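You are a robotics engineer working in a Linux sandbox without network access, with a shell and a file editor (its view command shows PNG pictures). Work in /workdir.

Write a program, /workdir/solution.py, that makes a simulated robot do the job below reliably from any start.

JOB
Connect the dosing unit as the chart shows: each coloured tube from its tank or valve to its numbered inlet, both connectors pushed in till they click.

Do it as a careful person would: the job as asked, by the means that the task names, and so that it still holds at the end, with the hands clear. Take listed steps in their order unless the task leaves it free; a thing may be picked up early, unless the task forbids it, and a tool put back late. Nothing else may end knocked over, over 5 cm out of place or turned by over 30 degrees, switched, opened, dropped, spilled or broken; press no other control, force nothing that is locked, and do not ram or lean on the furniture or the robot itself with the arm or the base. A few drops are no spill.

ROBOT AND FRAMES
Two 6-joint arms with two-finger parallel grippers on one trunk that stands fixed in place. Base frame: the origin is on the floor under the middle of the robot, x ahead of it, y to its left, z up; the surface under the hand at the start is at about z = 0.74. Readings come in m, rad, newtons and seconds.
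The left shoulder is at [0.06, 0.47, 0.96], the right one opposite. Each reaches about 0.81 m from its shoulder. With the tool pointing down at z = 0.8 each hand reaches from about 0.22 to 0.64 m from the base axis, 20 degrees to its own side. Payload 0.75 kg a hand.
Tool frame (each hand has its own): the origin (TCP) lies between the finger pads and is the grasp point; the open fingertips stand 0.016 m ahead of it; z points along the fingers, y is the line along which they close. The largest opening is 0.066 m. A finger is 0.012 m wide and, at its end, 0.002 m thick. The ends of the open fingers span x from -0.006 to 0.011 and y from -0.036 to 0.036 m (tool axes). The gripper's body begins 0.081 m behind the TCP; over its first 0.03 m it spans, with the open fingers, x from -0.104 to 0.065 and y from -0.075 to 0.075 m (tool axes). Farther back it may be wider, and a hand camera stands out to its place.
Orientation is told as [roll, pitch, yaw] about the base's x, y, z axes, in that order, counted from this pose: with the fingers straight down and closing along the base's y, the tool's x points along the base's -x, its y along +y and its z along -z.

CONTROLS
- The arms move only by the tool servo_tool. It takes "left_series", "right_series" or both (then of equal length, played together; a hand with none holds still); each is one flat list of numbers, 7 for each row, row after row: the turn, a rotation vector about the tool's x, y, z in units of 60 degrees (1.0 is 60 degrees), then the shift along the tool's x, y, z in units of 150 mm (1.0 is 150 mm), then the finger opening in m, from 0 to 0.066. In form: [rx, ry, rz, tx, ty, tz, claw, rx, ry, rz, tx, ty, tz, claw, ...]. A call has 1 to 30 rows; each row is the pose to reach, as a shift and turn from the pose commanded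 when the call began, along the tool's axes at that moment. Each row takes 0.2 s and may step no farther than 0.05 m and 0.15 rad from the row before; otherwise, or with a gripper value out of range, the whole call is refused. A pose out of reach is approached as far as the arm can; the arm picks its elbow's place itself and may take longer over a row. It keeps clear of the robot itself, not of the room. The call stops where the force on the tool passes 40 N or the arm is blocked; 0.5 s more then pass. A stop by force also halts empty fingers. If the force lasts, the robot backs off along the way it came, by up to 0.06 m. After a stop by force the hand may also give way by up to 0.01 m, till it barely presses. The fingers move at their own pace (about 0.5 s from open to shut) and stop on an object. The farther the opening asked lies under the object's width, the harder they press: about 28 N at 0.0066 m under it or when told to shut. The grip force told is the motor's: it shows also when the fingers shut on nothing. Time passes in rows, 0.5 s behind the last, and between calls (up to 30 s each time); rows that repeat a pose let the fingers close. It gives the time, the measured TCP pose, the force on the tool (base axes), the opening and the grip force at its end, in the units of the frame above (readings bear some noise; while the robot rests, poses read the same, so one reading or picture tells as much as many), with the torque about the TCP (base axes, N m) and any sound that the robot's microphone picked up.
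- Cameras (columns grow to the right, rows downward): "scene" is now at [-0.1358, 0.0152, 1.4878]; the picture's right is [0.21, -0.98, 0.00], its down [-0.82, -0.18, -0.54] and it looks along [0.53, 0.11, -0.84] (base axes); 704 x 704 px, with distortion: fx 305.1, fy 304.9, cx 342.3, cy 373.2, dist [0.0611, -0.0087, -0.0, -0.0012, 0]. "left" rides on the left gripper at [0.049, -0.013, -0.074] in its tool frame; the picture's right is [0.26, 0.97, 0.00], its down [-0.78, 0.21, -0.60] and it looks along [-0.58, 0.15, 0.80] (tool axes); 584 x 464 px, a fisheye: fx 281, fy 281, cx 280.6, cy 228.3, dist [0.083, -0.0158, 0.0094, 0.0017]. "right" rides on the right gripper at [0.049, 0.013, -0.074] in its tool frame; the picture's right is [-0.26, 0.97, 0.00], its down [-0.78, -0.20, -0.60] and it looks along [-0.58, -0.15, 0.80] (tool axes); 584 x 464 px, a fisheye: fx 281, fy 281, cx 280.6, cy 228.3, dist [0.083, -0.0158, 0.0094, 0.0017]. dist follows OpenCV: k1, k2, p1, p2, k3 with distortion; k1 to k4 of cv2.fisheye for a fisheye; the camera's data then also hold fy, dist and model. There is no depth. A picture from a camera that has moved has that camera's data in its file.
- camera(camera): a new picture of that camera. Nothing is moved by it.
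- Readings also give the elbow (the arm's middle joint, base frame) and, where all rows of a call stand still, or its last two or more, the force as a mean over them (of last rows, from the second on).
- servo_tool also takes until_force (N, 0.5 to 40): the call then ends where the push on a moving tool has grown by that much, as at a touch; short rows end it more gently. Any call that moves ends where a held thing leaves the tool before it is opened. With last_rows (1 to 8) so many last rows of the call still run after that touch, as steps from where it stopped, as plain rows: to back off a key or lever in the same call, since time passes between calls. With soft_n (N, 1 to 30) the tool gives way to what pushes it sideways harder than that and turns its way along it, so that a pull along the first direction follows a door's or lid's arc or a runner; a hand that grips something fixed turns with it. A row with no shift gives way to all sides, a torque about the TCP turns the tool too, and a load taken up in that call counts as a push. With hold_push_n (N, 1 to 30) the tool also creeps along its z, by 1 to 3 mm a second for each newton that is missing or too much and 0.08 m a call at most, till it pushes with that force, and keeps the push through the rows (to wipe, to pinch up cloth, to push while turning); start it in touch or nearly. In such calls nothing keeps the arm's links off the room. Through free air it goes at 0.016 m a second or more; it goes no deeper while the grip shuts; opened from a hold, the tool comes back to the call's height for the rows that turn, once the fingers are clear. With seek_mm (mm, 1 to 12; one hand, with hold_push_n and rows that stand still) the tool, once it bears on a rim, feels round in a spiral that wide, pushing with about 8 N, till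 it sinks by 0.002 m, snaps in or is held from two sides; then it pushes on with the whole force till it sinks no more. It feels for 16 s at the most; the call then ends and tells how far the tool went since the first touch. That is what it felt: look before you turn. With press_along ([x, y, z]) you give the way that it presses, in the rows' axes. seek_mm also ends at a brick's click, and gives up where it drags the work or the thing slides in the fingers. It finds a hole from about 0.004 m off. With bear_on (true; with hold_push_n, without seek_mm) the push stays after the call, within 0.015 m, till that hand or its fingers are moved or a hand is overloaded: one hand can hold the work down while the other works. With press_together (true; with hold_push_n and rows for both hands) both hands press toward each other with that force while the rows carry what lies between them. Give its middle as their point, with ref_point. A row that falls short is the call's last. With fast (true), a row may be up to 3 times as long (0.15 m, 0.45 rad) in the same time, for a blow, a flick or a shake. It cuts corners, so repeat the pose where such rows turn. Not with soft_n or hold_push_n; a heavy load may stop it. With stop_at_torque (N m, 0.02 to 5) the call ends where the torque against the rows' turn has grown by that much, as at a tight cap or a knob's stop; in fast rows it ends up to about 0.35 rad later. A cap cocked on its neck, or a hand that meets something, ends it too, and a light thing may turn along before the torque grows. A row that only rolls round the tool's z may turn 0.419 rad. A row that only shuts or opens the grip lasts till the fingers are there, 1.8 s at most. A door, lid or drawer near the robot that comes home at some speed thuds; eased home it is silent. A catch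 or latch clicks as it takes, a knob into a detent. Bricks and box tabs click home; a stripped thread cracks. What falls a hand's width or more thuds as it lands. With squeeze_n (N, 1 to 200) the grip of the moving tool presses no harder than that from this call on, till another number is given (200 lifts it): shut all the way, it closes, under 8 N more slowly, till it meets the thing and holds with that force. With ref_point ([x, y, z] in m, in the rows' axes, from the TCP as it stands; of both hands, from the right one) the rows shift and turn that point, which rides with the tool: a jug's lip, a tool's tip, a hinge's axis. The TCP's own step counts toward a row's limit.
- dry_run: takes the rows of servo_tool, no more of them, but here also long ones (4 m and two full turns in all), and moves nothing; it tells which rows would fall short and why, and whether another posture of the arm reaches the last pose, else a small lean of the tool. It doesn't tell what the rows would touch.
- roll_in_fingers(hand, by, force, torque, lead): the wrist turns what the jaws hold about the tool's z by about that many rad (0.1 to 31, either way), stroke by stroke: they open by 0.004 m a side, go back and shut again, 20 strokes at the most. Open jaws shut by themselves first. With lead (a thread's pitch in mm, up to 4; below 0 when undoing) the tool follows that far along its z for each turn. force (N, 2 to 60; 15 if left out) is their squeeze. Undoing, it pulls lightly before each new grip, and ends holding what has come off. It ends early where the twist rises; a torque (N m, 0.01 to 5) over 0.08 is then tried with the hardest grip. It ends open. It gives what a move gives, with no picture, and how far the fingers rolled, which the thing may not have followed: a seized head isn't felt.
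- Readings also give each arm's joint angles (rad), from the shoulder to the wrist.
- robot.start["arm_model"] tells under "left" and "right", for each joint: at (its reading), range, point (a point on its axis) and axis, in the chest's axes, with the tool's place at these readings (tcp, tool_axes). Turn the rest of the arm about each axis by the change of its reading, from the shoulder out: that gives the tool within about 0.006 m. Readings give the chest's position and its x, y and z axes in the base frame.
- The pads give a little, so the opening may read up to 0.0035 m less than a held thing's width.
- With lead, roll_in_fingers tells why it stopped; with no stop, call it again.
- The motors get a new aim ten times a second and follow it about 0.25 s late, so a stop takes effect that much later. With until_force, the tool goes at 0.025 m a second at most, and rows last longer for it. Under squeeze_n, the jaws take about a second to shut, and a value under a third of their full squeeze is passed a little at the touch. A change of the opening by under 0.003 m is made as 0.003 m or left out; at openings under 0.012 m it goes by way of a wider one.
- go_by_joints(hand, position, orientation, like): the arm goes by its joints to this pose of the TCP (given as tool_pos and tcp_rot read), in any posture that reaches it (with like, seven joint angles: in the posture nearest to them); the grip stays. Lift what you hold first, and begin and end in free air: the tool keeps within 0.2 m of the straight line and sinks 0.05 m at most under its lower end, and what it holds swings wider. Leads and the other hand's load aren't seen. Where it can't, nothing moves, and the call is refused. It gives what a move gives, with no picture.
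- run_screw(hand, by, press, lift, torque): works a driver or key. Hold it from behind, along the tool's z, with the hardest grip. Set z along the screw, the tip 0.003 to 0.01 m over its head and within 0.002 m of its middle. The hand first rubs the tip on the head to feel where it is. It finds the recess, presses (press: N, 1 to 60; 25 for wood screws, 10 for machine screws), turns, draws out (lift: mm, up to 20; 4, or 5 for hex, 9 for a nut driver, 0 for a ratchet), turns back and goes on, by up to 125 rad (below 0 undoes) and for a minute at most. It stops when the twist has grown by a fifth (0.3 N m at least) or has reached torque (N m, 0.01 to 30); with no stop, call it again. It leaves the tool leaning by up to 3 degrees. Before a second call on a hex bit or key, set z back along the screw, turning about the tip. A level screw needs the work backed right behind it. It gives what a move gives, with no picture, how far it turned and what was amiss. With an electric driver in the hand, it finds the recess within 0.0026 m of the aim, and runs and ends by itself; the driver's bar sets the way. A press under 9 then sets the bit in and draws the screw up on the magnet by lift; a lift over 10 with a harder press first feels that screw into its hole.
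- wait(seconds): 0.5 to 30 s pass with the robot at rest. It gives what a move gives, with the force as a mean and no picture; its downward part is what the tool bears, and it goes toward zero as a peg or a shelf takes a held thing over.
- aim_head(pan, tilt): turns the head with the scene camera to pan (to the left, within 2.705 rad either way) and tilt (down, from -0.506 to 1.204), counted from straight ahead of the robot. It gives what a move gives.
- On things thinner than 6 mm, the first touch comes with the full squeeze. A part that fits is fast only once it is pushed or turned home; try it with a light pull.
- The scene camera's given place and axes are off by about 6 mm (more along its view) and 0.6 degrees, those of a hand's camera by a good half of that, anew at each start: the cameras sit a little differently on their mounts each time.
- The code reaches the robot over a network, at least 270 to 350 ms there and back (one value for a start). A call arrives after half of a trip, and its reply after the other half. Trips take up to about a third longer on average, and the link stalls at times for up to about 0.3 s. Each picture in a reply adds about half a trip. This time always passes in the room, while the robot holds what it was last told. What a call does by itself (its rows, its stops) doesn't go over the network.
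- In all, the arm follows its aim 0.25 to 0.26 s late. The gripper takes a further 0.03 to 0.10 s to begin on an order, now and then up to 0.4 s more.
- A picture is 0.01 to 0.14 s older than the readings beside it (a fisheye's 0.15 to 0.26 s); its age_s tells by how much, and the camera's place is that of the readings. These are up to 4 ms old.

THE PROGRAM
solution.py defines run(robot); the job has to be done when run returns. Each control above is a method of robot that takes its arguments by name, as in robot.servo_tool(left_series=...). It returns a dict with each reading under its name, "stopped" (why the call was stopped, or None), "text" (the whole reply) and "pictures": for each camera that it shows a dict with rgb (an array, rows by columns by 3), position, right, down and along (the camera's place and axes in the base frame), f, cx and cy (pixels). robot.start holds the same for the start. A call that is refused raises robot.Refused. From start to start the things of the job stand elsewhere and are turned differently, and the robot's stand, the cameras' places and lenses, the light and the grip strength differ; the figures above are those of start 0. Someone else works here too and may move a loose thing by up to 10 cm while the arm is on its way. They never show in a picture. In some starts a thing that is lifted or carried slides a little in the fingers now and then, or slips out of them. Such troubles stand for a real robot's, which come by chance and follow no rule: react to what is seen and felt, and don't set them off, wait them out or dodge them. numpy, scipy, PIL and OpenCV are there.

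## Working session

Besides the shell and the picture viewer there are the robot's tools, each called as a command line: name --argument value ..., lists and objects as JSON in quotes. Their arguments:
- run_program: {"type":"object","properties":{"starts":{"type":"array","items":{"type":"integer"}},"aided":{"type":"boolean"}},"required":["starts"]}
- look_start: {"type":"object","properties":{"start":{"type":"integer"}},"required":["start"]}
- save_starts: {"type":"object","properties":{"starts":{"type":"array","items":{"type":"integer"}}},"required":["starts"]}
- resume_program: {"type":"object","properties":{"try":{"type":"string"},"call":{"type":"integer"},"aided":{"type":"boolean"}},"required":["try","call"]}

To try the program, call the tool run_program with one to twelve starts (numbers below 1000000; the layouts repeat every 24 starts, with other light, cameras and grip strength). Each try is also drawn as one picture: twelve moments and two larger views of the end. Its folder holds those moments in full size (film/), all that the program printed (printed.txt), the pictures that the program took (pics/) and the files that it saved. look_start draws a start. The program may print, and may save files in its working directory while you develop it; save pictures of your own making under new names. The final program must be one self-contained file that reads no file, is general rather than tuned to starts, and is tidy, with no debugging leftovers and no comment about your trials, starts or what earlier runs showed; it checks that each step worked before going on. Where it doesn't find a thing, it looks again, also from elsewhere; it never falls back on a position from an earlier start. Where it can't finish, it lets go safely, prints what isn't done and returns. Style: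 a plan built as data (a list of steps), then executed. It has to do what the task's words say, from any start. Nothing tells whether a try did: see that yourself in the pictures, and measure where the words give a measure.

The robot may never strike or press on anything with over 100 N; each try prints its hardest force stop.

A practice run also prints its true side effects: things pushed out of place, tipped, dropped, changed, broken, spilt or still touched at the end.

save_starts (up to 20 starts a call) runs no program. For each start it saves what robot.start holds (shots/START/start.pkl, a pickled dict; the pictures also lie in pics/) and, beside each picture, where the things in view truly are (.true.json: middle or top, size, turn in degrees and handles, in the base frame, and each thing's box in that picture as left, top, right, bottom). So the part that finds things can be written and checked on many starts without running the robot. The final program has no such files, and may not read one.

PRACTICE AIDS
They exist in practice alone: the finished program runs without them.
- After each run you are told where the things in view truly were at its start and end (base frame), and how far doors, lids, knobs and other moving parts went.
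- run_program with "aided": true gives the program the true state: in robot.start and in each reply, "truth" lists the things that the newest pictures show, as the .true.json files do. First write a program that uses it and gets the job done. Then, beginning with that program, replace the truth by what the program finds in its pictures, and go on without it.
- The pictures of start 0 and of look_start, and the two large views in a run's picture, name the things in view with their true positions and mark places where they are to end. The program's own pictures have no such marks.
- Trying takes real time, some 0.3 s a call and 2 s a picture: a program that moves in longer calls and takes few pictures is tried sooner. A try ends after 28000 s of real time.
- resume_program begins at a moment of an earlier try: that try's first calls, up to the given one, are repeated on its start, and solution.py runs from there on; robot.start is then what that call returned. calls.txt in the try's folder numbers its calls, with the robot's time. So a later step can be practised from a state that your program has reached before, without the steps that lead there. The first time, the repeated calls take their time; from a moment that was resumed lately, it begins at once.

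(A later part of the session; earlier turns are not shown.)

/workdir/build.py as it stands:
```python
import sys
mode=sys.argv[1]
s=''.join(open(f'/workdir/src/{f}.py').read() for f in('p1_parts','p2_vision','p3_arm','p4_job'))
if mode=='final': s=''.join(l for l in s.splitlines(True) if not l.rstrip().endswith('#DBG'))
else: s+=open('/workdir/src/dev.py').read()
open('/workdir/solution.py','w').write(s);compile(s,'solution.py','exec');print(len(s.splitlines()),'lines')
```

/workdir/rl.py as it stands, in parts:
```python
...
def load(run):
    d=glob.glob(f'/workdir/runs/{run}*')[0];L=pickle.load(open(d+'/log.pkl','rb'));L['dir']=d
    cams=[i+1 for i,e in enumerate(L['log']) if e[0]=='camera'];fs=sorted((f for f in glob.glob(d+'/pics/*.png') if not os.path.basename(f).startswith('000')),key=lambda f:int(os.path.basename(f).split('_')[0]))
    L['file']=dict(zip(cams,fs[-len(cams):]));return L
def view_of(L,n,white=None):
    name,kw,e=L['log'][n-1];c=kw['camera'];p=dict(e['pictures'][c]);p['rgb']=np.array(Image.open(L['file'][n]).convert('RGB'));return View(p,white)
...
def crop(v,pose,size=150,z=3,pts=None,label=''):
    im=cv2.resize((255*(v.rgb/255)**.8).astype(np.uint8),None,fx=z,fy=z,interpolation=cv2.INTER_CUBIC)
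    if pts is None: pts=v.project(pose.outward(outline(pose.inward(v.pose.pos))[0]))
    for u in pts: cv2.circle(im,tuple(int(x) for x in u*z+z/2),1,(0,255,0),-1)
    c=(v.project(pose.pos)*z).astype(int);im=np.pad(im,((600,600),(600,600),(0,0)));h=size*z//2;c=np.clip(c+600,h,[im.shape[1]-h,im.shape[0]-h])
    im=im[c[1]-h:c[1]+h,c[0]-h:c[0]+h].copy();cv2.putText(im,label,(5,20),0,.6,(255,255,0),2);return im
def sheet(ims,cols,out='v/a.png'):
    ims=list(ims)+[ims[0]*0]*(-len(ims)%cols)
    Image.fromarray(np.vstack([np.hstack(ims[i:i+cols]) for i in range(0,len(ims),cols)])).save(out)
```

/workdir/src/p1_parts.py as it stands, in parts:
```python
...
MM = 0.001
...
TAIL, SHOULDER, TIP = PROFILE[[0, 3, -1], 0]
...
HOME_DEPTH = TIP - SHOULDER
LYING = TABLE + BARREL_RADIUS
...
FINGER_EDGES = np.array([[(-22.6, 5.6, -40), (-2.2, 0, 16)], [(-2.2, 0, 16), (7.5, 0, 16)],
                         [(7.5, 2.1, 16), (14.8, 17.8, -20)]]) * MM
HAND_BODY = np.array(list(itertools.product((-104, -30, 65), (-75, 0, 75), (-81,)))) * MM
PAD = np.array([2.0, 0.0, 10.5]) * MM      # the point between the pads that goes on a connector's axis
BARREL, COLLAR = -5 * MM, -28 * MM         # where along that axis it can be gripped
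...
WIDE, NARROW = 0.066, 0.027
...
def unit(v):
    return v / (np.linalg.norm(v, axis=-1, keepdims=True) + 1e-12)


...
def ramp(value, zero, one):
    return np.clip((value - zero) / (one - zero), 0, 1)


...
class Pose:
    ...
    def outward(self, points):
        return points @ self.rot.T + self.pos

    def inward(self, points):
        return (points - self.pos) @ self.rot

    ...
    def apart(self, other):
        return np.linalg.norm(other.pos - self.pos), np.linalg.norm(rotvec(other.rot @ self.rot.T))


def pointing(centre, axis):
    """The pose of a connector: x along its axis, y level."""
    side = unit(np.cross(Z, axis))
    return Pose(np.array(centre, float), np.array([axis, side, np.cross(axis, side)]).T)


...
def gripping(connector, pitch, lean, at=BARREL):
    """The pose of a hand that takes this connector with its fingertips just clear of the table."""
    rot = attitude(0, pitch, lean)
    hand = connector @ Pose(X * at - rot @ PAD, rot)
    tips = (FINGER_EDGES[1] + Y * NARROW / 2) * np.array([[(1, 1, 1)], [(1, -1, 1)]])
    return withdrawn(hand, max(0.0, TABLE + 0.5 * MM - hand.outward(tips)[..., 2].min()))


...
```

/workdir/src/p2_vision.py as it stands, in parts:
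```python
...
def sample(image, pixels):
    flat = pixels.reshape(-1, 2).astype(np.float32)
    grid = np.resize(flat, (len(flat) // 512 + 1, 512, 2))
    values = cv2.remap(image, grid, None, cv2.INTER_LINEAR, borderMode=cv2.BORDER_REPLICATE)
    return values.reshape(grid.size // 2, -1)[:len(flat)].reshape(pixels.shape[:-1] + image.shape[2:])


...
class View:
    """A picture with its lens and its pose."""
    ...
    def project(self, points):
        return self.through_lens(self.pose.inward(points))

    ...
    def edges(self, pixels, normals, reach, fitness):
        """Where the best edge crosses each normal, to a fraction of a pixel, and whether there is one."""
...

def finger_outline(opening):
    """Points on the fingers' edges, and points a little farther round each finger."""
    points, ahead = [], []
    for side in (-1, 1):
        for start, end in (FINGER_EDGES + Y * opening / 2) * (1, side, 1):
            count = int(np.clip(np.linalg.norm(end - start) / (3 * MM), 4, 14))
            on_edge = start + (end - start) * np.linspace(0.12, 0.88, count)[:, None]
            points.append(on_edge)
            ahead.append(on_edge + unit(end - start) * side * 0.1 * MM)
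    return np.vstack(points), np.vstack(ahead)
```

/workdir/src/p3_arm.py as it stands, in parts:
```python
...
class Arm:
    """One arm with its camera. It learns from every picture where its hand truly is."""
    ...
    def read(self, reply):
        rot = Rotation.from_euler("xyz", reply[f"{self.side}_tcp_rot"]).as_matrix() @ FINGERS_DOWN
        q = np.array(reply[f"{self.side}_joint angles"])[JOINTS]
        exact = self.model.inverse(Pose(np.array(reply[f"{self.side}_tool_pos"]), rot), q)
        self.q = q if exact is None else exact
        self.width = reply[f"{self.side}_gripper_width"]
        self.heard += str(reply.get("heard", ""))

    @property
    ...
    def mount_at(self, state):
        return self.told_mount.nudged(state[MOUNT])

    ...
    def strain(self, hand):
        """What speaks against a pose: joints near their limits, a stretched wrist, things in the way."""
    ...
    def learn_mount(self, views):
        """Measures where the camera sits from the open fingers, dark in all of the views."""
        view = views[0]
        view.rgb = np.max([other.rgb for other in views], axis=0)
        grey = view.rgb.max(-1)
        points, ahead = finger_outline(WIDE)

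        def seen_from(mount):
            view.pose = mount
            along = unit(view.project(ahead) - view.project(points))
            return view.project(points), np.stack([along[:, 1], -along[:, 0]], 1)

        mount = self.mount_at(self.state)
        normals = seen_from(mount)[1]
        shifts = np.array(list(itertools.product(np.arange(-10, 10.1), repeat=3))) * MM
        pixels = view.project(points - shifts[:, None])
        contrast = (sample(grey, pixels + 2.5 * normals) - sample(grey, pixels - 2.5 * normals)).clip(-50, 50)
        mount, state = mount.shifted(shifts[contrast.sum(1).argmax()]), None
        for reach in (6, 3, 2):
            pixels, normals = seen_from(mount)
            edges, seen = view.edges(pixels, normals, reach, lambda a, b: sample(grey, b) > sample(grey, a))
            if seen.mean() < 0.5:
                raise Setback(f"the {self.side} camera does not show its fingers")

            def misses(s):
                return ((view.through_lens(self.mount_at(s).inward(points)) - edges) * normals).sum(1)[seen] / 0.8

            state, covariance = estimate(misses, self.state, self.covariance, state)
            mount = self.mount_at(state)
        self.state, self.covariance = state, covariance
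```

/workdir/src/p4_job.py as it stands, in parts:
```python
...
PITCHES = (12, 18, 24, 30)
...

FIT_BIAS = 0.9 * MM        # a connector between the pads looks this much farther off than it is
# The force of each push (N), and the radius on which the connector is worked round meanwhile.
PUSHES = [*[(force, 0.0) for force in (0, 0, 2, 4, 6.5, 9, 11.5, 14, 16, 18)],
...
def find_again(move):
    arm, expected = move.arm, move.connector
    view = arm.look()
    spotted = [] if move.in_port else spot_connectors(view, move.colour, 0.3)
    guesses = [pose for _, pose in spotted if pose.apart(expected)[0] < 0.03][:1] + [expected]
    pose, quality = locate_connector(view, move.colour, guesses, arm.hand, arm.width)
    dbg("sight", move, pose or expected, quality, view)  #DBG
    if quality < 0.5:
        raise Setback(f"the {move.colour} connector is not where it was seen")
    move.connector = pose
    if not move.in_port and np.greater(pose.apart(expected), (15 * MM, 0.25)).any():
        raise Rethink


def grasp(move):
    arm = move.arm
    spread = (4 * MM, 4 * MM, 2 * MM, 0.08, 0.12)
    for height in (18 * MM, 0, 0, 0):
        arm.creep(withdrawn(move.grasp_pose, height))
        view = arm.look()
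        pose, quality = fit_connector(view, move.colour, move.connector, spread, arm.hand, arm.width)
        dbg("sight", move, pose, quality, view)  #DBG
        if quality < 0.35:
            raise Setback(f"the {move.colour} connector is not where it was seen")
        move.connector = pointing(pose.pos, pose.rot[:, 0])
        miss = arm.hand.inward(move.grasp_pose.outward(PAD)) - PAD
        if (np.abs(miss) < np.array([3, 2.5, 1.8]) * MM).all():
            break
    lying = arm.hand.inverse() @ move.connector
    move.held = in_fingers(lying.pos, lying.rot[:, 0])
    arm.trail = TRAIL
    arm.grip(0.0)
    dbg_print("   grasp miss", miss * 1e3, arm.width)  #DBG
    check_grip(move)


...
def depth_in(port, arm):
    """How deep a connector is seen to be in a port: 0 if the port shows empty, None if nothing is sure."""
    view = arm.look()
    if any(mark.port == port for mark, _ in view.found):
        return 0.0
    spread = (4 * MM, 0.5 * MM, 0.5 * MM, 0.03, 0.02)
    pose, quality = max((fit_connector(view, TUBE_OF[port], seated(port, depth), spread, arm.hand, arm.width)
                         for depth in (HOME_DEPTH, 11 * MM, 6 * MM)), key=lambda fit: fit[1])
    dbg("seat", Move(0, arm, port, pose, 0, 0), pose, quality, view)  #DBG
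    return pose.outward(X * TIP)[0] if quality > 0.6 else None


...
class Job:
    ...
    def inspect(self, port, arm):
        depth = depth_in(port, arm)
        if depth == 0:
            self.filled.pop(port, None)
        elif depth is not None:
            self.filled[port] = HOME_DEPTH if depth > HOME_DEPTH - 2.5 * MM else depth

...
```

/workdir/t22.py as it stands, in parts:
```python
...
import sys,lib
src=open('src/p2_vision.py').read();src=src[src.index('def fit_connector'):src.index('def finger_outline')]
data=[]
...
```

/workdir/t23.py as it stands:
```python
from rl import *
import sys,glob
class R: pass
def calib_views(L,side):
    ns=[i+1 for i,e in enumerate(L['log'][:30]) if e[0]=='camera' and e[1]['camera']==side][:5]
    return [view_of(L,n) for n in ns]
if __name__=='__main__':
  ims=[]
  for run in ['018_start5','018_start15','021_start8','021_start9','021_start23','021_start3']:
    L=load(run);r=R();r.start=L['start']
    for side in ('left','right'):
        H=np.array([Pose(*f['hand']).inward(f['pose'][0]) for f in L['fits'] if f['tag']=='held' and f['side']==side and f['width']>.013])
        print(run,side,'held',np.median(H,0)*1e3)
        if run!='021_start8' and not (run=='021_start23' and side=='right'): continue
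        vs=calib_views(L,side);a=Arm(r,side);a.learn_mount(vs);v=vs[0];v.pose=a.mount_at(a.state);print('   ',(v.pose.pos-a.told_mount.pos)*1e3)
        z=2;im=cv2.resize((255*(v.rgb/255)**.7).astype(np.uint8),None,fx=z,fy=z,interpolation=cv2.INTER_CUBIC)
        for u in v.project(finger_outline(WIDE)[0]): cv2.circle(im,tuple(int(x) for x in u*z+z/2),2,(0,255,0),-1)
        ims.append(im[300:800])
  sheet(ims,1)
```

View /workdir/v/a.png

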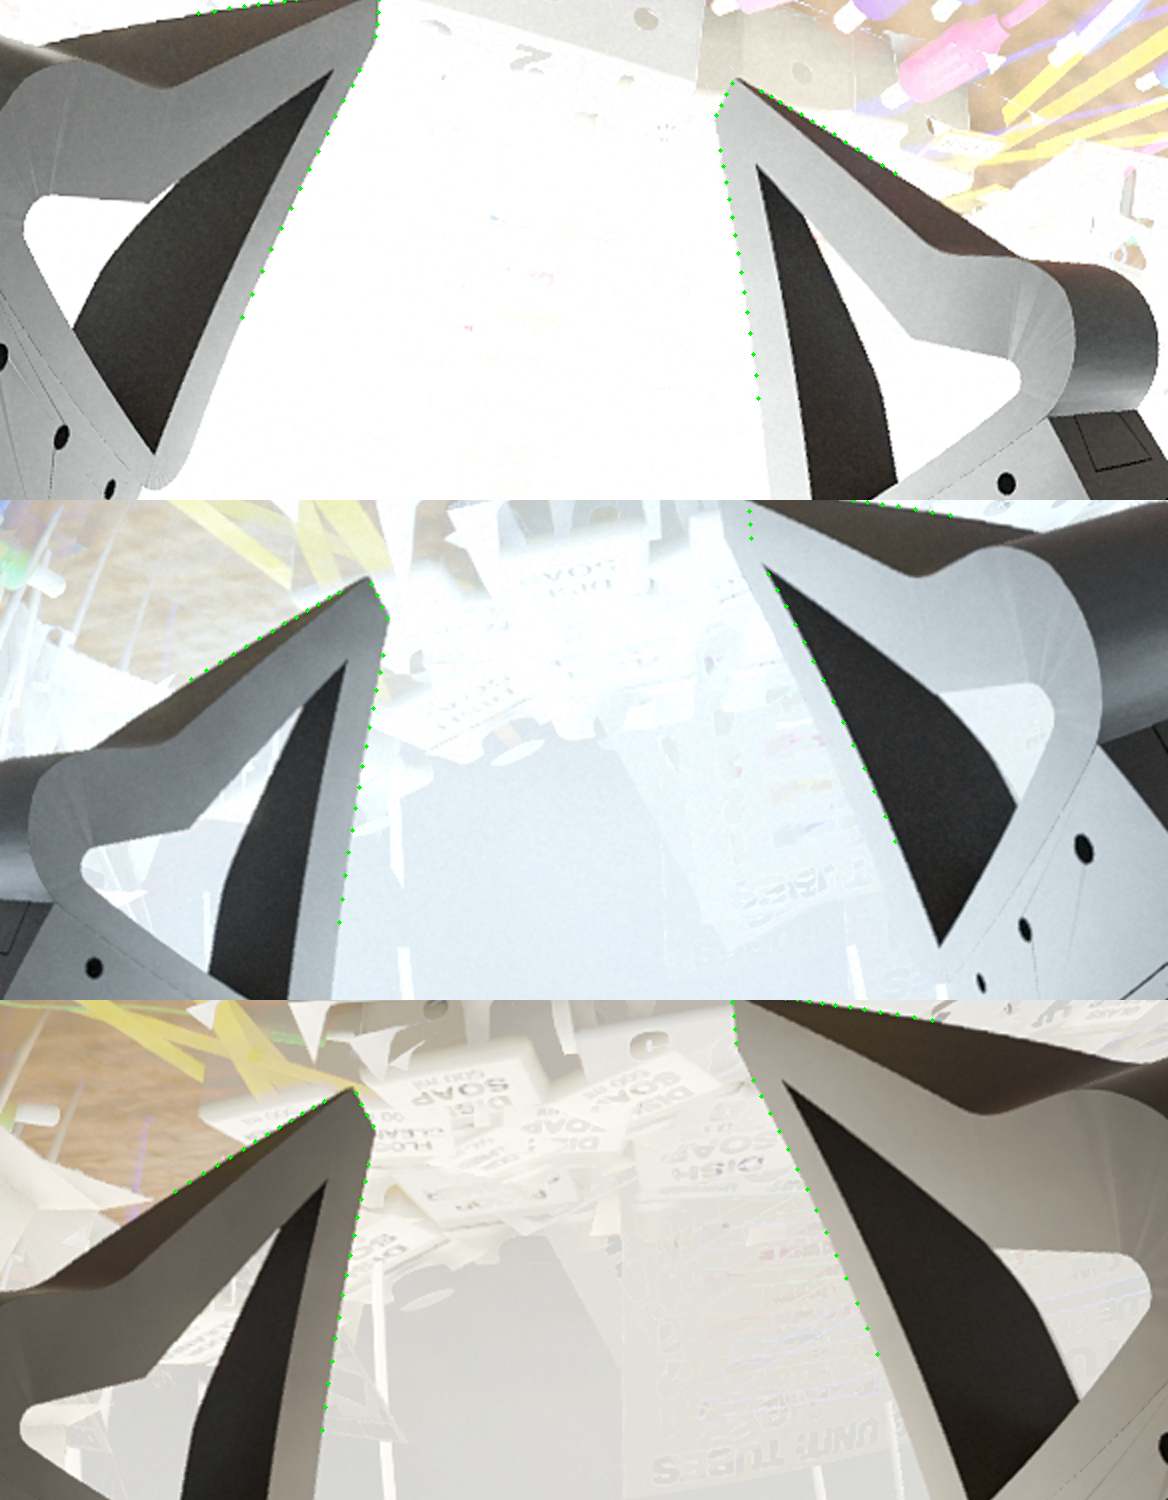

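```bash
cd /workdir && cat > t24.py <<'E'
from t23 import *
from scipy.optimize import least_squares
obs=[]
for run in ['018_start5','018_start15','021_start8','021_start9','021_start23','021_start3']:
    L=load(run);r=R();r.start=L['start']
    for side in ('left','right'):
        if run=='021_start8' and side=='right': continue
        vs=calib_views(L,side);a=Arm(r,side);a.learn_mount(vs);v=vs[0];v.pose=a.mount_at(a.state);grey=v.rgb.max(-1)
        for sg in (-1,1):
            s,e=(FINGER_EDGES[0]+Y*WIDE/2)*(1,sg,1)
            P=s+(e-s)*np.linspace(.05,.65,14)[:,None];px=v.project(P);al=unit(v.project(P+unit(e-s)*sg*1e-4)-px);n=np.stack([al[:,1],-al[:,0]],1)
            ed,seen=v.edges(px-n*15,n,10,lambda a,b:ramp(sample(grey,b)/sample(grey,a),1.3,2))
            obs.append((v,sg,ed[seen]))
def res(p):
    out=[]
    for v,sg,ed in obs:
        s,e=(np.array([[p[0],p[1],-40],[p[2],p[3],0]])*MM+Y*WIDE/2)*(1,sg,1)
        px=v.project(s+(e-s)*np.linspace(-.3,1.3,80)[:,None]);i=np.linalg.norm(px[:-1,None]-ed,axis=-1).argmin(0);t=unit(px[i+1]-px[i]);d=ed-px[i]
        out+=list(d[:,0]*t[:,1]-d[:,1]*t[:,0])
    return np.array(out)
f=least_squares(res,[-22,9,-8,4],loss='soft_l1',f_scale=.5);print(f.x,np.std(f.fun),np.median(abs(f.fun)),len(f.fun))
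# front edge at same z
print(FINGER_EDGES[0,0]*1e3,(FINGER_EDGES[0,0]+(FINGER_EDGES[0,1]-FINGER_EDGES[0,0])*40/56)*1e3)
p=f.x;ims=[]
for v,sg,ed in obs[:2]+obs[-2:]:
    s,e=(np.array([[p[0],p[1],-40],[p[2],p[3],0]])*MM+Y*WIDE/2)*(1,sg,1);pts=v.project(s+(e-s)*np.linspace(0,1,9)[:,None])
    ims.append(crop(v,Pose((s+e)/2,np.eye(3)),200,2,pts))
sheet(ims,4)
E
python t24.py
```

```text
[-12.74   5.85   1.58   1.92] 0.1638886980274435 0.13495657337701752 308
[-22.6   5.6 -40. ] [-8.03  1.6   0.  ]
```

View /workdir/v/a.png

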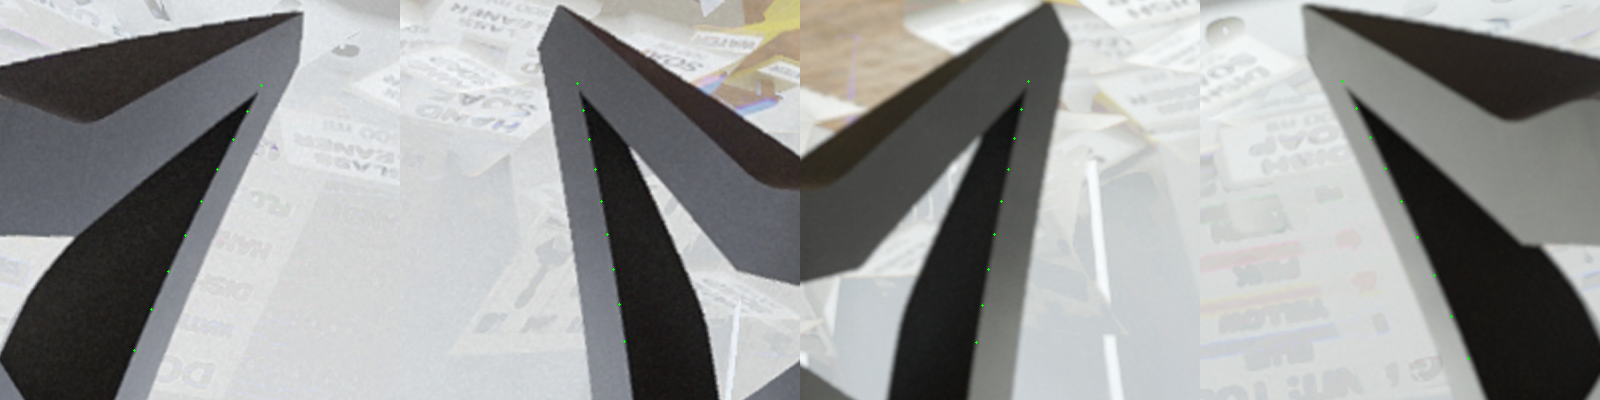

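```bash
cd /workdir && python - <<'E'
p='src/p1_parts.py';s=open(p).read()
s=s.replace('''HAND_BODY =''','''FINGER_SLOT = np.array([[(-12.7, 5.85, -40), (1.6, 1.9, 0)]]) * MM      # the edge of the dark slot in it
HAND_BODY =''')
open(p,'w').write(s)
p='src/p2_vision.py';s=open(p).read()
s=s.replace('''def finger_outline(opening):''','''def finger_outline(opening, edges=FINGER_EDGES):''').replace("in (FINGER_EDGES + Y * opening / 2) * (1, side, 1):","in (edges + Y * opening / 2) * (1, side, 1):")
open(p,'w').write(s)
p='src/p3_arm.py';s=open(p).read()
s=s.replace('''        grey = view.rgb.max(-1)
        points, ahead = finger_outline(WIDE)
''','''        grey = np.log(view.rgb.max(-1) + 20)
        points, ahead = finger_outline(WIDE, np.r_[FINGER_EDGES, FINGER_SLOT])
''').replace(".clip(-50, 50)",".clip(-0.2, 0.2)").replace("np.arange(-10, 10.1), repeat=3))) * MM","np.arange(-14, 14.1), repeat=3))) * MM")
s=s.replace('''        self.state, self.covariance = state, covariance
''','''        self.state, self.covariance = state, covariance
        self.fit = (seen.mean(), (np.abs(misses(state)) < 1).sum() / len(seen), np.sqrt(np.mean(misses(state) ** 2)))  #DBG
''')
open(p,'w').write(s)
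E
cat lib.py | head -20; python build.py dev; cat > t25.py <<'E'
from t23 import *
import time
for run in ['015_start0','018_start5','018_start15','021_start8','021_start9','021_start23','021_start3']:
    L=load(run);r=R();r.start=L['start']
    for side in ('left','right'):
        t=time.time();vs=calib_views(L,side);a=Arm(r,side);a.learn_mount(vs);print(run,side,(a.mount_at(a.state).pos-a.told_mount.pos)*1e3,'%.2f %.2f %.2f'%a.fit,'%.1fs'%(time.time()-t),end=' | single ')
        try: a=Arm(r,side);a.learn_mount([View(r.start['pictures'][side])]);print((a.mount_at(a.state).pos-a.told_mount.pos)*1e3,'%.2f %.2f %.2f'%a.fit)
        except Setback as e: print(e)
for k in range(24):
    r=R();r.start=pickle.load(open(f'shots/{k}/start.pkl','rb'));print(k,end=' ')
    for side in ('left','right'):
        try: a=Arm(r,side);a.learn_mount([View(r.start['pictures'][side])]);print((a.mount_at(a.state).pos-a.told_mount.pos)*1e3,'%.2f %.2f %.2f'%a.fit,end=' | ')
        except Setback as e: print(e,end=' | ')
    print()
E
python t25.py
```

```text
import pickle,json,sys
for f in ('p1_parts','p2_vision','p3_arm','p4_job'): exec(compile(open(f'/workdir/src/{f}.py').read(),f'/workdir/src/{f}.py','exec'))
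from mont import mont
np.set_printoptions(precision=2,suppress=True,linewidth=200)
1507 lines
015_start0 left [-0.07  4.26  4.02] 1.00 1.00 0.15 0.5s | single [-0.13  4.17  3.77] 0.99 0.98 0.28
015_start0 right [-0.03 -2.07 -2.28] 1.00 1.00 0.21 0.4s | single [-0.09 -2.06 -2.43] 0.99 0.94 0.46
018_start5 left [-0.19  0.35 -0.08] 1.00 1.00 0.18 0.4s | single [-0.19  0.27 -0.2 ] 0.99 0.97 0.34
018_start5 right [-0.28 -3.71 -1.88] 1.00 1.00 0.18 0.5s | single [-0.28 -3.73 -2.04] 0.98 0.96 0.38
018_start15 left [ 1.76 -2.35 -4.75] 1.00 1.00 0.20 0.4s | single [ 1.66 -2.38 -5.09] 1.00 0.99 0.32
018_start15 right [0.51 1.67 0.79] 1.00 1.00 0.16 0.4s | single [0.44 1.7  0.5 ] 0.97 0.96 0.43
021_start8 left [-1.79  1.17 -1.31] 1.00 1.00 0.32 0.4s | single [-1.77  1.26 -1.61] 0.92 0.89 0.51
021_start8 right [-2.98  2.94 -2.54] 0.98 0.94 0.46 0.4s | single [-3.06  2.99 -2.76] 0.93 0.92 0.38
021_start9 left [ 0.25 -2.22 -2.  ] 1.00 1.00 0.21 0.4s | single [ 0.28 -2.12 -2.22] 0.98 0.96 0.48
021_start9 right [-1.88  1.21 -0.36] 1.00 1.00 0.19 0.4s | single [-1.88  1.33 -0.43] 0.98 0.96 0.41
021_start23 left [-0.91  0.03  2.18] 1.00 1.00 0.21 0.4s | single [-0.92 -0.01  2.04] 0.97 0.94 0.29
021_start23 right [-4.04  2.17  5.88] 1.00 1.00 0.17 0.4s | single [-4.04  2.31  5.81] 0.99 0.98 0.22
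021_start3 left [ 7.05 -0.43 -8.21] 1.00 1.00 0.19 0.4s | single [ 7.1  -0.38 -8.32] 0.98 0.96 0.39
021_start3 right [-1.95  3.26  2.01] 1.00 1.00 0.13 0.4s | single [-1.95  3.29  1.76] 0.97 0.96 0.21
0 [-0.13  4.17  3.77] 0.99 0.98 0.28 | [-0.09 -2.06 -2.43] 0.99 0.94 0.46 | 
1 [-0.33 -0.63  1.66] 0.86 0.86 0.25 | [  6.86   0.67 -12.26] 0.87 0.86 0.23 | 
2 [-2.46  0.01  3.94] 1.00 1.00 0.27 | [-3.83 -0.94  3.52] 0.99 0.99 0.22 | 
3 [ 7.1  -0.38 -8.32] 0.98 0.96 0.39 | [-1.95  3.29  1.76] 0.97 0.96 0.21 | 
4 [ 0.53 -0.75  2.26] 0.99 0.98 0.32 | [-0.5   1.31  4.61] 0.93 0.91 0.36 | 
5 [-0.19  0.27 -0.2 ] 0.99 0.97 0.34 | [-0.28 -3.73 -2.04] 0.98 0.96 0.38 | 
6 [-1.78 -2.56  4.18] 0.84 0.83 0.27 | [ 8.58  0.62 -8.84] 0.87 0.84 0.33 | 
7 [-1.65 -0.12 -1.58] 0.96 0.96 0.27 | [ 0.83 -0.05  5.08] 0.94 0.92 0.68 | 
8 [-1.77  1.26 -1.61] 0.92 0.89 0.51 | [-3.06  2.99 -2.76] 0.93 0.92 0.38 | 
9 [ 0.28 -2.12 -2.22] 0.98 0.96 0.48 | [-1.88  1.33 -0.43] 0.98 0.96 0.41 | 
10 [ 0.72  0.09 -1.49] 1.00 1.00 0.23 | [-6.58  0.87  8.86] 1.00 0.99 0.52 | 
11 [ 0.52 -0.09 -5.43] 1.00 1.00 0.24 | [-5.23 -0.83  7.99] 1.00 0.98 0.61 | 
12 [ 0.45 -1.59  1.46] 0.91 0.90 0.23 | [-4.22 -4.16  1.48] 0.93 0.89 0.68 | 
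13 [-4.65  2.61  3.89] 0.99 0.93 0.51 | [-6.7   1.11 10.39] 0.90 0.89 0.36 | 
14 [-0.16 -2.6  -1.42] 0.86 0.84 0.44 | [-0.13 -1.19 -0.17] 0.88 0.86 0.35 | 
15 [ 1.66 -2.38 -5.09] 1.00 0.99 0.32 | [0.44 1.7  0.5 ] 0.97 0.96 0.43 | 
16 [-3.44 -0.14  0.07] 0.98 0.90 0.76 | [ 0.78  2.   -2.65] 0.96 0.96 0.18 | 
17 [ 2.14 -3.17 -5.22] 0.98 0.97 0.27 | [-3.32  1.46  3.41] 0.97 0.96 0.24 | 
18 [ 0.54 -1.99 -1.92] 0.99 0.98 0.31 | [ 1.64 -0.25 -1.22] 0.89 0.89 0.18 | 
19 [ 4.38 -0.39 -3.4 ] 0.99 0.99 0.21 | [-0.71  4.8  -2.37] 0.98 0.96 0.44 | 
20 [-0.93  2.48  0.9 ] 1.00 0.99 0.31 | [ 0.45  0.05 -3.96] 0.98 0.98 0.22 | 
21 [ 0.08 -0.7  -2.93] 1.00 0.97 0.39 | [ 2.57 -1.19 -3.82] 0.96 0.94 0.28 | 
22 [-0.75 -0.06 -4.98] 1.00 0.99 0.27 | [-2.79  2.15 -2.91] 0.88 0.87 0.44 | 
23 [-0.92 -0.01  2.04] 0.97 0.94 0.29 | [-4.04  2.31  5.81] 0.99 0.98 0.22 | 
```

```bash
cd /workdir && sed -i 's/np.arange(-14, 14.1), repeat=3/np.arange(-18, 18.1), repeat=3/; /self.fit = (seen.mean/d' src/p3_arm.py; grep -h ' seat ' runs/021_start23/debug.txt | cut -c1-150 | grep -v '\-13\.[0-9] \|-14\.[0-3] '; echo; grep -A8 'call 319' runs/021_start9/debug.txt | cut -c1-170; echo; grep -A9 'call 27 ' runs/021_start3/debug.txt | cut -c1-170;  grep -A6 'call 288' runs/021_start3/debug.txt | cut -c1-170; python - <<'E'
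from rl import *
ims=[]
L=load('021_start3')
ns=[n for n in L['file'] if 30<=n<=48 or 290<=n<=296]
for n in ns:
    v=view_of(L,n)
    if v.fisheye: im=v.rgb.astype(np.uint8)[40:400,110:470].copy();cv2.putText(im,str(n),(5,20),0,.6,(255,255,0),2);ims.append(im)
sheet(ims,4)
E
```

```text
  #224 seat q0.97 m1 at [-14.  163.1   0.2] ax [-0.6 -0.3] hand [-4.9 -1.8 54. ] 17.0 ERR [-1.1  0.1  0.2] yaw -0.6 tilt 1
  #256 seat q0.97 m1 at [-15.3  41.4   0.2] ax [ 1.9 -0.4] hand [-6.1  5.3 49.3] 23.7 ERR [-1.4  0.4  0.2] yaw -0.1 tilt 0
  #374 seat q1.00 m3 at [-15.3  41.6   0.6] ax [ 1.  -1.2] hand [-2.8 -2.1 67.4] 18.9 ERR [-1.4  0.6  0.6] yaw -0.0 tilt 0
  #376 seat q1.00 m1 at [-14.7   0.2   0.3] ax [-0.5 -0.7] hand [-1.8 -2.4 70.6] 19.0 ERR [-0.8  0.2  1.3] yaw -0.5 tilt 1
  #381 seat q1.00 m2 at [-14.  -42.    0.3] ax [ 0.1 -1.2] hand [ 0.6  1.  72.5] 25.4 ERR [-1.1 -0.   0.3] yaw 0.1 tilt -1
  #387 seat q1.00 m0 at [ -13.  -251.8    0.4] ax [-0.1 -0.7] hand [-7.6  1.5 67.2] 18.2 ERR [-0.1  0.2  0.4] yaw -0.1 tilt -1

== call 319 t 506 loose ye(-23,-209,-11) pu(-143,-146,-79)
== MOVE pur(-143,-146,-79) GLASS l P30 L10/0 c2.0 k0.0
  #322 sight q0.73 m1 at [-144.5 -149.4  -36.1] ax [-54.4 -11.3] hand [-8.  -0.9 73. ] 41.6 ERR [ 0.4 -0.4 -1.1] yaw 5.3 tilt -11
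  !! SETBACK the left arm cannot reach there
  #326 seat q0.00 m1 at [-13.1 163.    0. ] ax [0. 0.] hand [232.3 185.9 -26.1] 13.7 ERR [ -0.2 247.    0. ] yaw 0.0 tilt 0
== call 329 t 524 loose ye(-23,-209,-12) pu(-143,-146,-79)
== MOVE pur(-143,-146,-79) GLASS r P12 L0/0 c2.9 k0.0 TO(-208,-41)
  #332 sight q1.00 m0 at [-146.5 -147.6  -34.8] ax [-54.4 -10.6] hand [-5.  -3.  69.2] 22.5 ERR [-1.6  1.4  0.2] yaw 5.8 tilt -11
  #334 sight q1.00 m0 at [-145.9 -147.4  -34.1] ax [-54.4 -11. ] hand [-4.6  0.5 27.2] 12.7 ERR [-1.   1.6  0.9] yaw 5.7 tilt -11

== call 27 t 41 loose bl(-97,355,-22) bl(-121,329,-10) ye(-85,-123,-24) ye(-50,-61,-24) pi(-86,132,-33) pi(-45,190,-24) gr(-68,-266,35) gr(-110,-208,35) pu(-55,0,2) pu(-7
== MOVE yel(-85,-123,-24) DISH  r P30 L20/0 c1.5 k0.0
  #30 sight q0.96 m4 at [ -88.5 -122.   -37.9] ax [-25.6   0.2] hand [ 1.3  0.6 73.8] 28.7 ERR [-0.6 -0.   0.1] yaw -0.5 tilt 0
  #32 sight q0.97 m4* at [ -88.1 -122.1  -38.2] ax [-25.6   0.2] hand [-0.4 -1.1 35.6] 30.1 ERR [-0.2 -0.1 -0.2] yaw -0.5 tilt 0
  #34 sight q0.82 m3* at [ -88.4 -122.   -37.9] ax [-25.5  -0.2] hand [-3.5 -2.6 19. ] 30.1 ERR [-0.5 -0.   0.1] yaw -0.5 tilt 0
  #36 sight q0.87 m3* at [ -88.  -122.   -38.2] ax [-25.6   0.2] hand [-3.6 -3.3 18.8] 29.6 ERR [-0.1 -0.  -0.2] yaw -0.5 tilt 0
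  #38 sight q0.87 m3* at [ -88.3 -122.   -38.1] ax [-25.5   0.1] hand [-3.4 -3.1 18.7] 30.0 ERR [-0.4  0.  -0.1] yaw -0.5 tilt 0
   grasp miss [-1.1 -3.1  1.4] 0.0165
  !! SETBACK the yellow connector does not show in the fingers
  #48 seat q0.00 m4 at [ -13.1 -165.     0. ] ax [0. 0.] hand [-94.5   9.9  73.5] 35.7 ERR [ 73.8 -44.   38. ] yaw 24.0 tilt 0
== call 288 t 446 loose bl(-97,355,-22) bl(-121,329,-10) pi(-89,65,-48) pu(-115,110,48)
== MOVE pur(-115,110,48) GLASS l P18 L-10/0 c2.2 k1.8
  #291 sight q0.91 m1 at [-115.5  111.   -38.3] ax [41.6 -0.3] hand [-1.3  2.5 73.9] 18.7 ERR [ 0.4  1.  -0.3] yaw -0.4 tilt 0
  #293 sight q0.76 m1 at [-115.5  110.7  -37.8] ax [41.7  0.4] hand [-1.5 -0.  30.7] 17.4 ERR [0.4 0.7 0.2] yaw -0.2 tilt 0
  #295 sight q0.00 m1 at [-115.5  110.7  -37.8] ax [41.7  0.4] hand [-2.2  7.6 19. ] 18.2 ERR [-10.6   9.7   0.2] yaw 7.8 tilt 0
  !! SETBACK the purple connector is not where it was seen
  #299 seat q0.00 m1 at [-13.1 163.    0. ] ax [0. 0.] hand [-114.  -40.   64.] 20.0 ERR [93.8 59.  38. ] yaw -44.0 tilt 0
```

View /workdir/v/a.png

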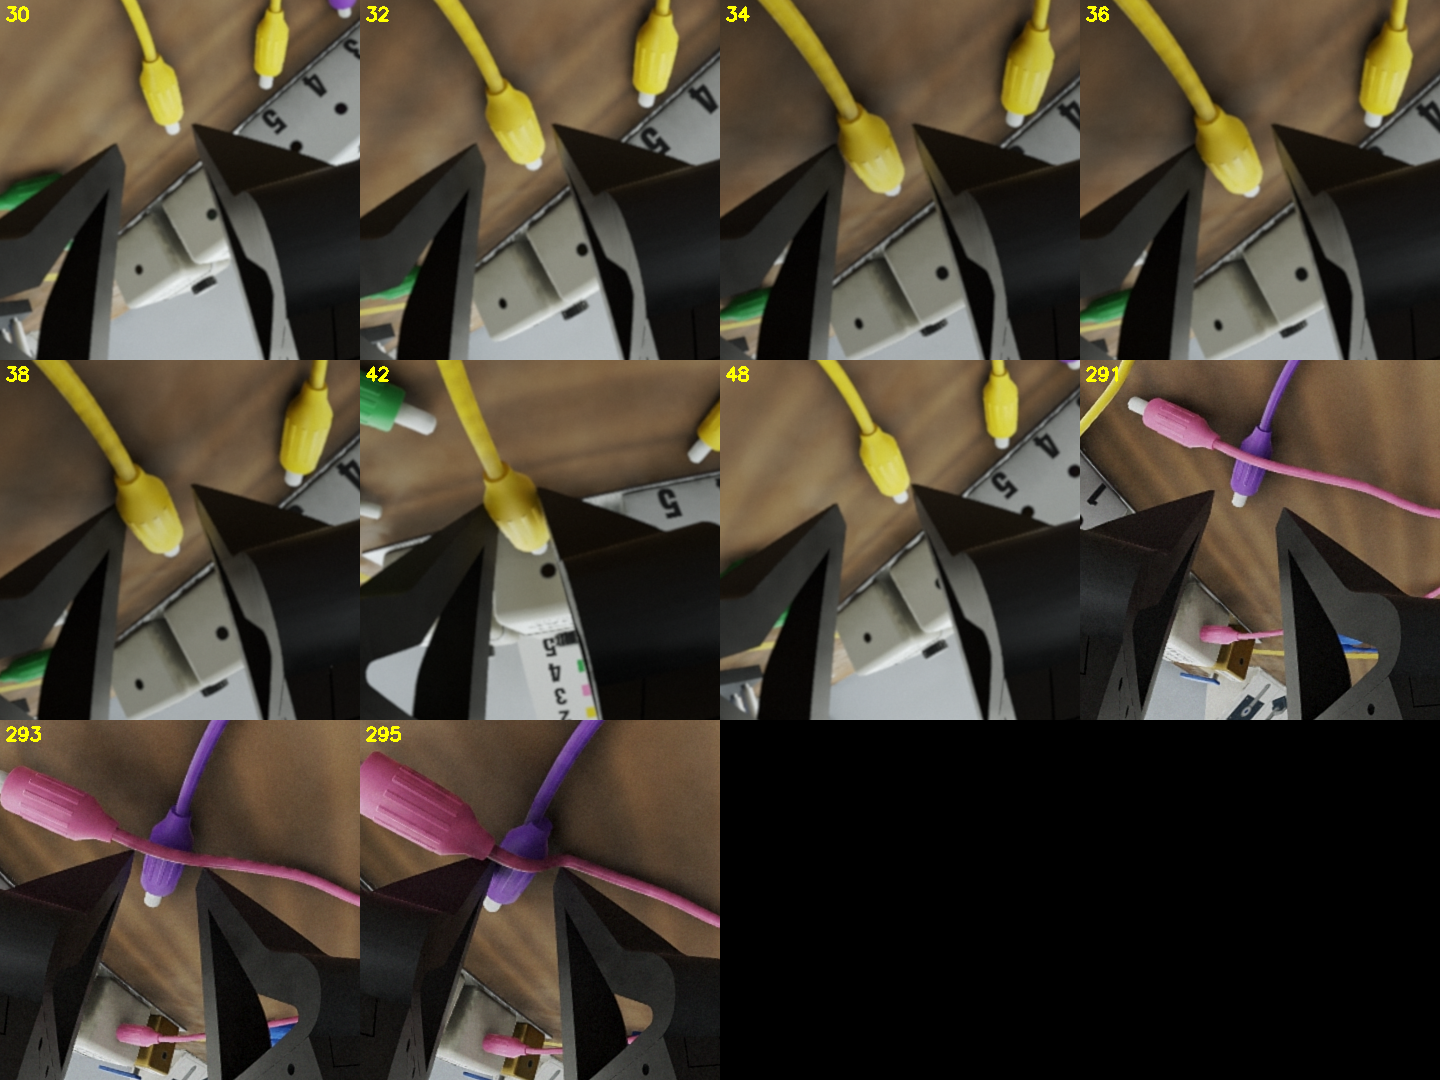

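```bash
cd /workdir && cat > t26.py <<'E'
from rl import *
import sys
c=pointing((-.1,0,LYING),X)
for p in PITCHES: print(p,[round(float((gripping(c,p,l).inward(c.outward(X*BARREL))-PAD)[2]*1e3),1) for l in (0,10,20)])
for run in sys.argv[1:]:
    L=load(run);out=[]
    for f in L['fits']:
        if f['tag']=='sight':
            e=L['log'][f['n']-2][2];F=np.array(e[f['side']+'_wrist_force']);h=Pose(*f['hand']).inward(f['pose'][0])
            nx=L['log'][f['n']][1];k=f['side']+'_series'
            out.append(('|' if h[2]>.05 else '')+'%d'%F[2]+('g' if k in nx and nx[k][-1]==0 else ''))
    print(run,' '.join(out))
E
python t26.py 021_start9 021_start3 021_start23 018_start5 018_start15
```

```text
12 [-0.0, 0.9, 2.8]
18 [-0.0, 1.3, 3.2]
24 [-0.0, 1.6, 3.5]
30 [-0.0, 1.8, 3.8]
021_start9 |0 2 1g |1 1 3g |1 1 1g |1 2 2g |2 1 4g |2 1 7g |0 3 1g |2 |2 0 1g |3 0 1g |0 |1 -2 1g |0 |0 |2 -2 1g |2 |0 -2 2g |1 1 1g |0 1 5 1 2g
021_start3 |1 2 7 10 6g |2 0 1g |0 1 7g |1 1 2g |2 1 1g |1 2 2g |2 1 1g |1 1 3g |1 2 1g |1 1 8 |2 |1 2 1g |0 1 6g |1 1 4g |1 2 4 -1g |1 1 4g
021_start23 |1 1 3g |2 2 2g |0 2 2g |2 1 1g |2 1 1g |1 1 2g |2 1 4g |2 1 2 -1 0g |1 1 2g |1 2 7g
018_start5 |1 1 4 -3g |1 1 1g |0 2 7 3g |1 1 2g |1 2 1g |1 1 2g |1 0 4g |2 4 11 18 17g |2 6 |1 2 7 7 6g |1 2 2g |2 4 13 10 4g |1 2 3g
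018_start15 |1 1 2g |2 2 7g |1 1 2 12g |1 2 1g |0 1 3g |1 2 3g |1 2 2 3g |1 1 4 3g |0 0 2g |1 2 3g |1 2 1g |2 2 9 10g
```

```bash
cd /workdir && python - <<'E'
p='src/p3_arm.py';s=open(p).read()
s=s.replace('''        self.width = reply[f"{self.side}_gripper_width"]
''','''        self.width = reply[f"{self.side}_gripper_width"]
        self.force = np.array(reply[f"{self.side}_wrist_force"])
''')
open(p,'w').write(s)
p='src/p4_job.py';s=open(p).read()
s=s.replace('''    if not move.in_port and np.greater(pose.apart(expected), (15 * MM, 0.25)).any():
        raise Rethink
''','''    moved = np.greater(pose.apart(expected), (15 * MM, 0.25)).any()
    if not move.in_port and (moved or arm.strain(move.grasp_pose) == np.inf):
        raise Rethink
''')
s=s.replace('''        if (np.abs(miss) < np.array([3, 2.5, 1.8]) * MM).all():
''','''        if (np.abs(miss) < np.array([3, 2.5, 1.8]) * MM).all() or (height == 0 and arm.force[2] > TOUCH):
''')
s=s.replace('''FIT_BIAS = 0.9 * MM        # a connector between the pads looks this much farther off than it is
''','''FIT_BIAS = 0.9 * MM        # a connector looks this much farther off than it is
TOUCH = 12.0               # N; beyond this the fingertips rest on something
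''')
s=s.replace('''    return pose.outward(X * TIP)[0] if quality > 0.6 else None''','''    return pose.outward(X * TIP)[0] + FIT_BIAS if quality > 0.6 else None''')
s=s.replace("depth > HOME_DEPTH - 2.5 * MM else","depth > HOME_DEPTH - 2.2 * MM else")
open(p,'w').write(s)
E
python build.py dev
```

```text
1509 lines
```

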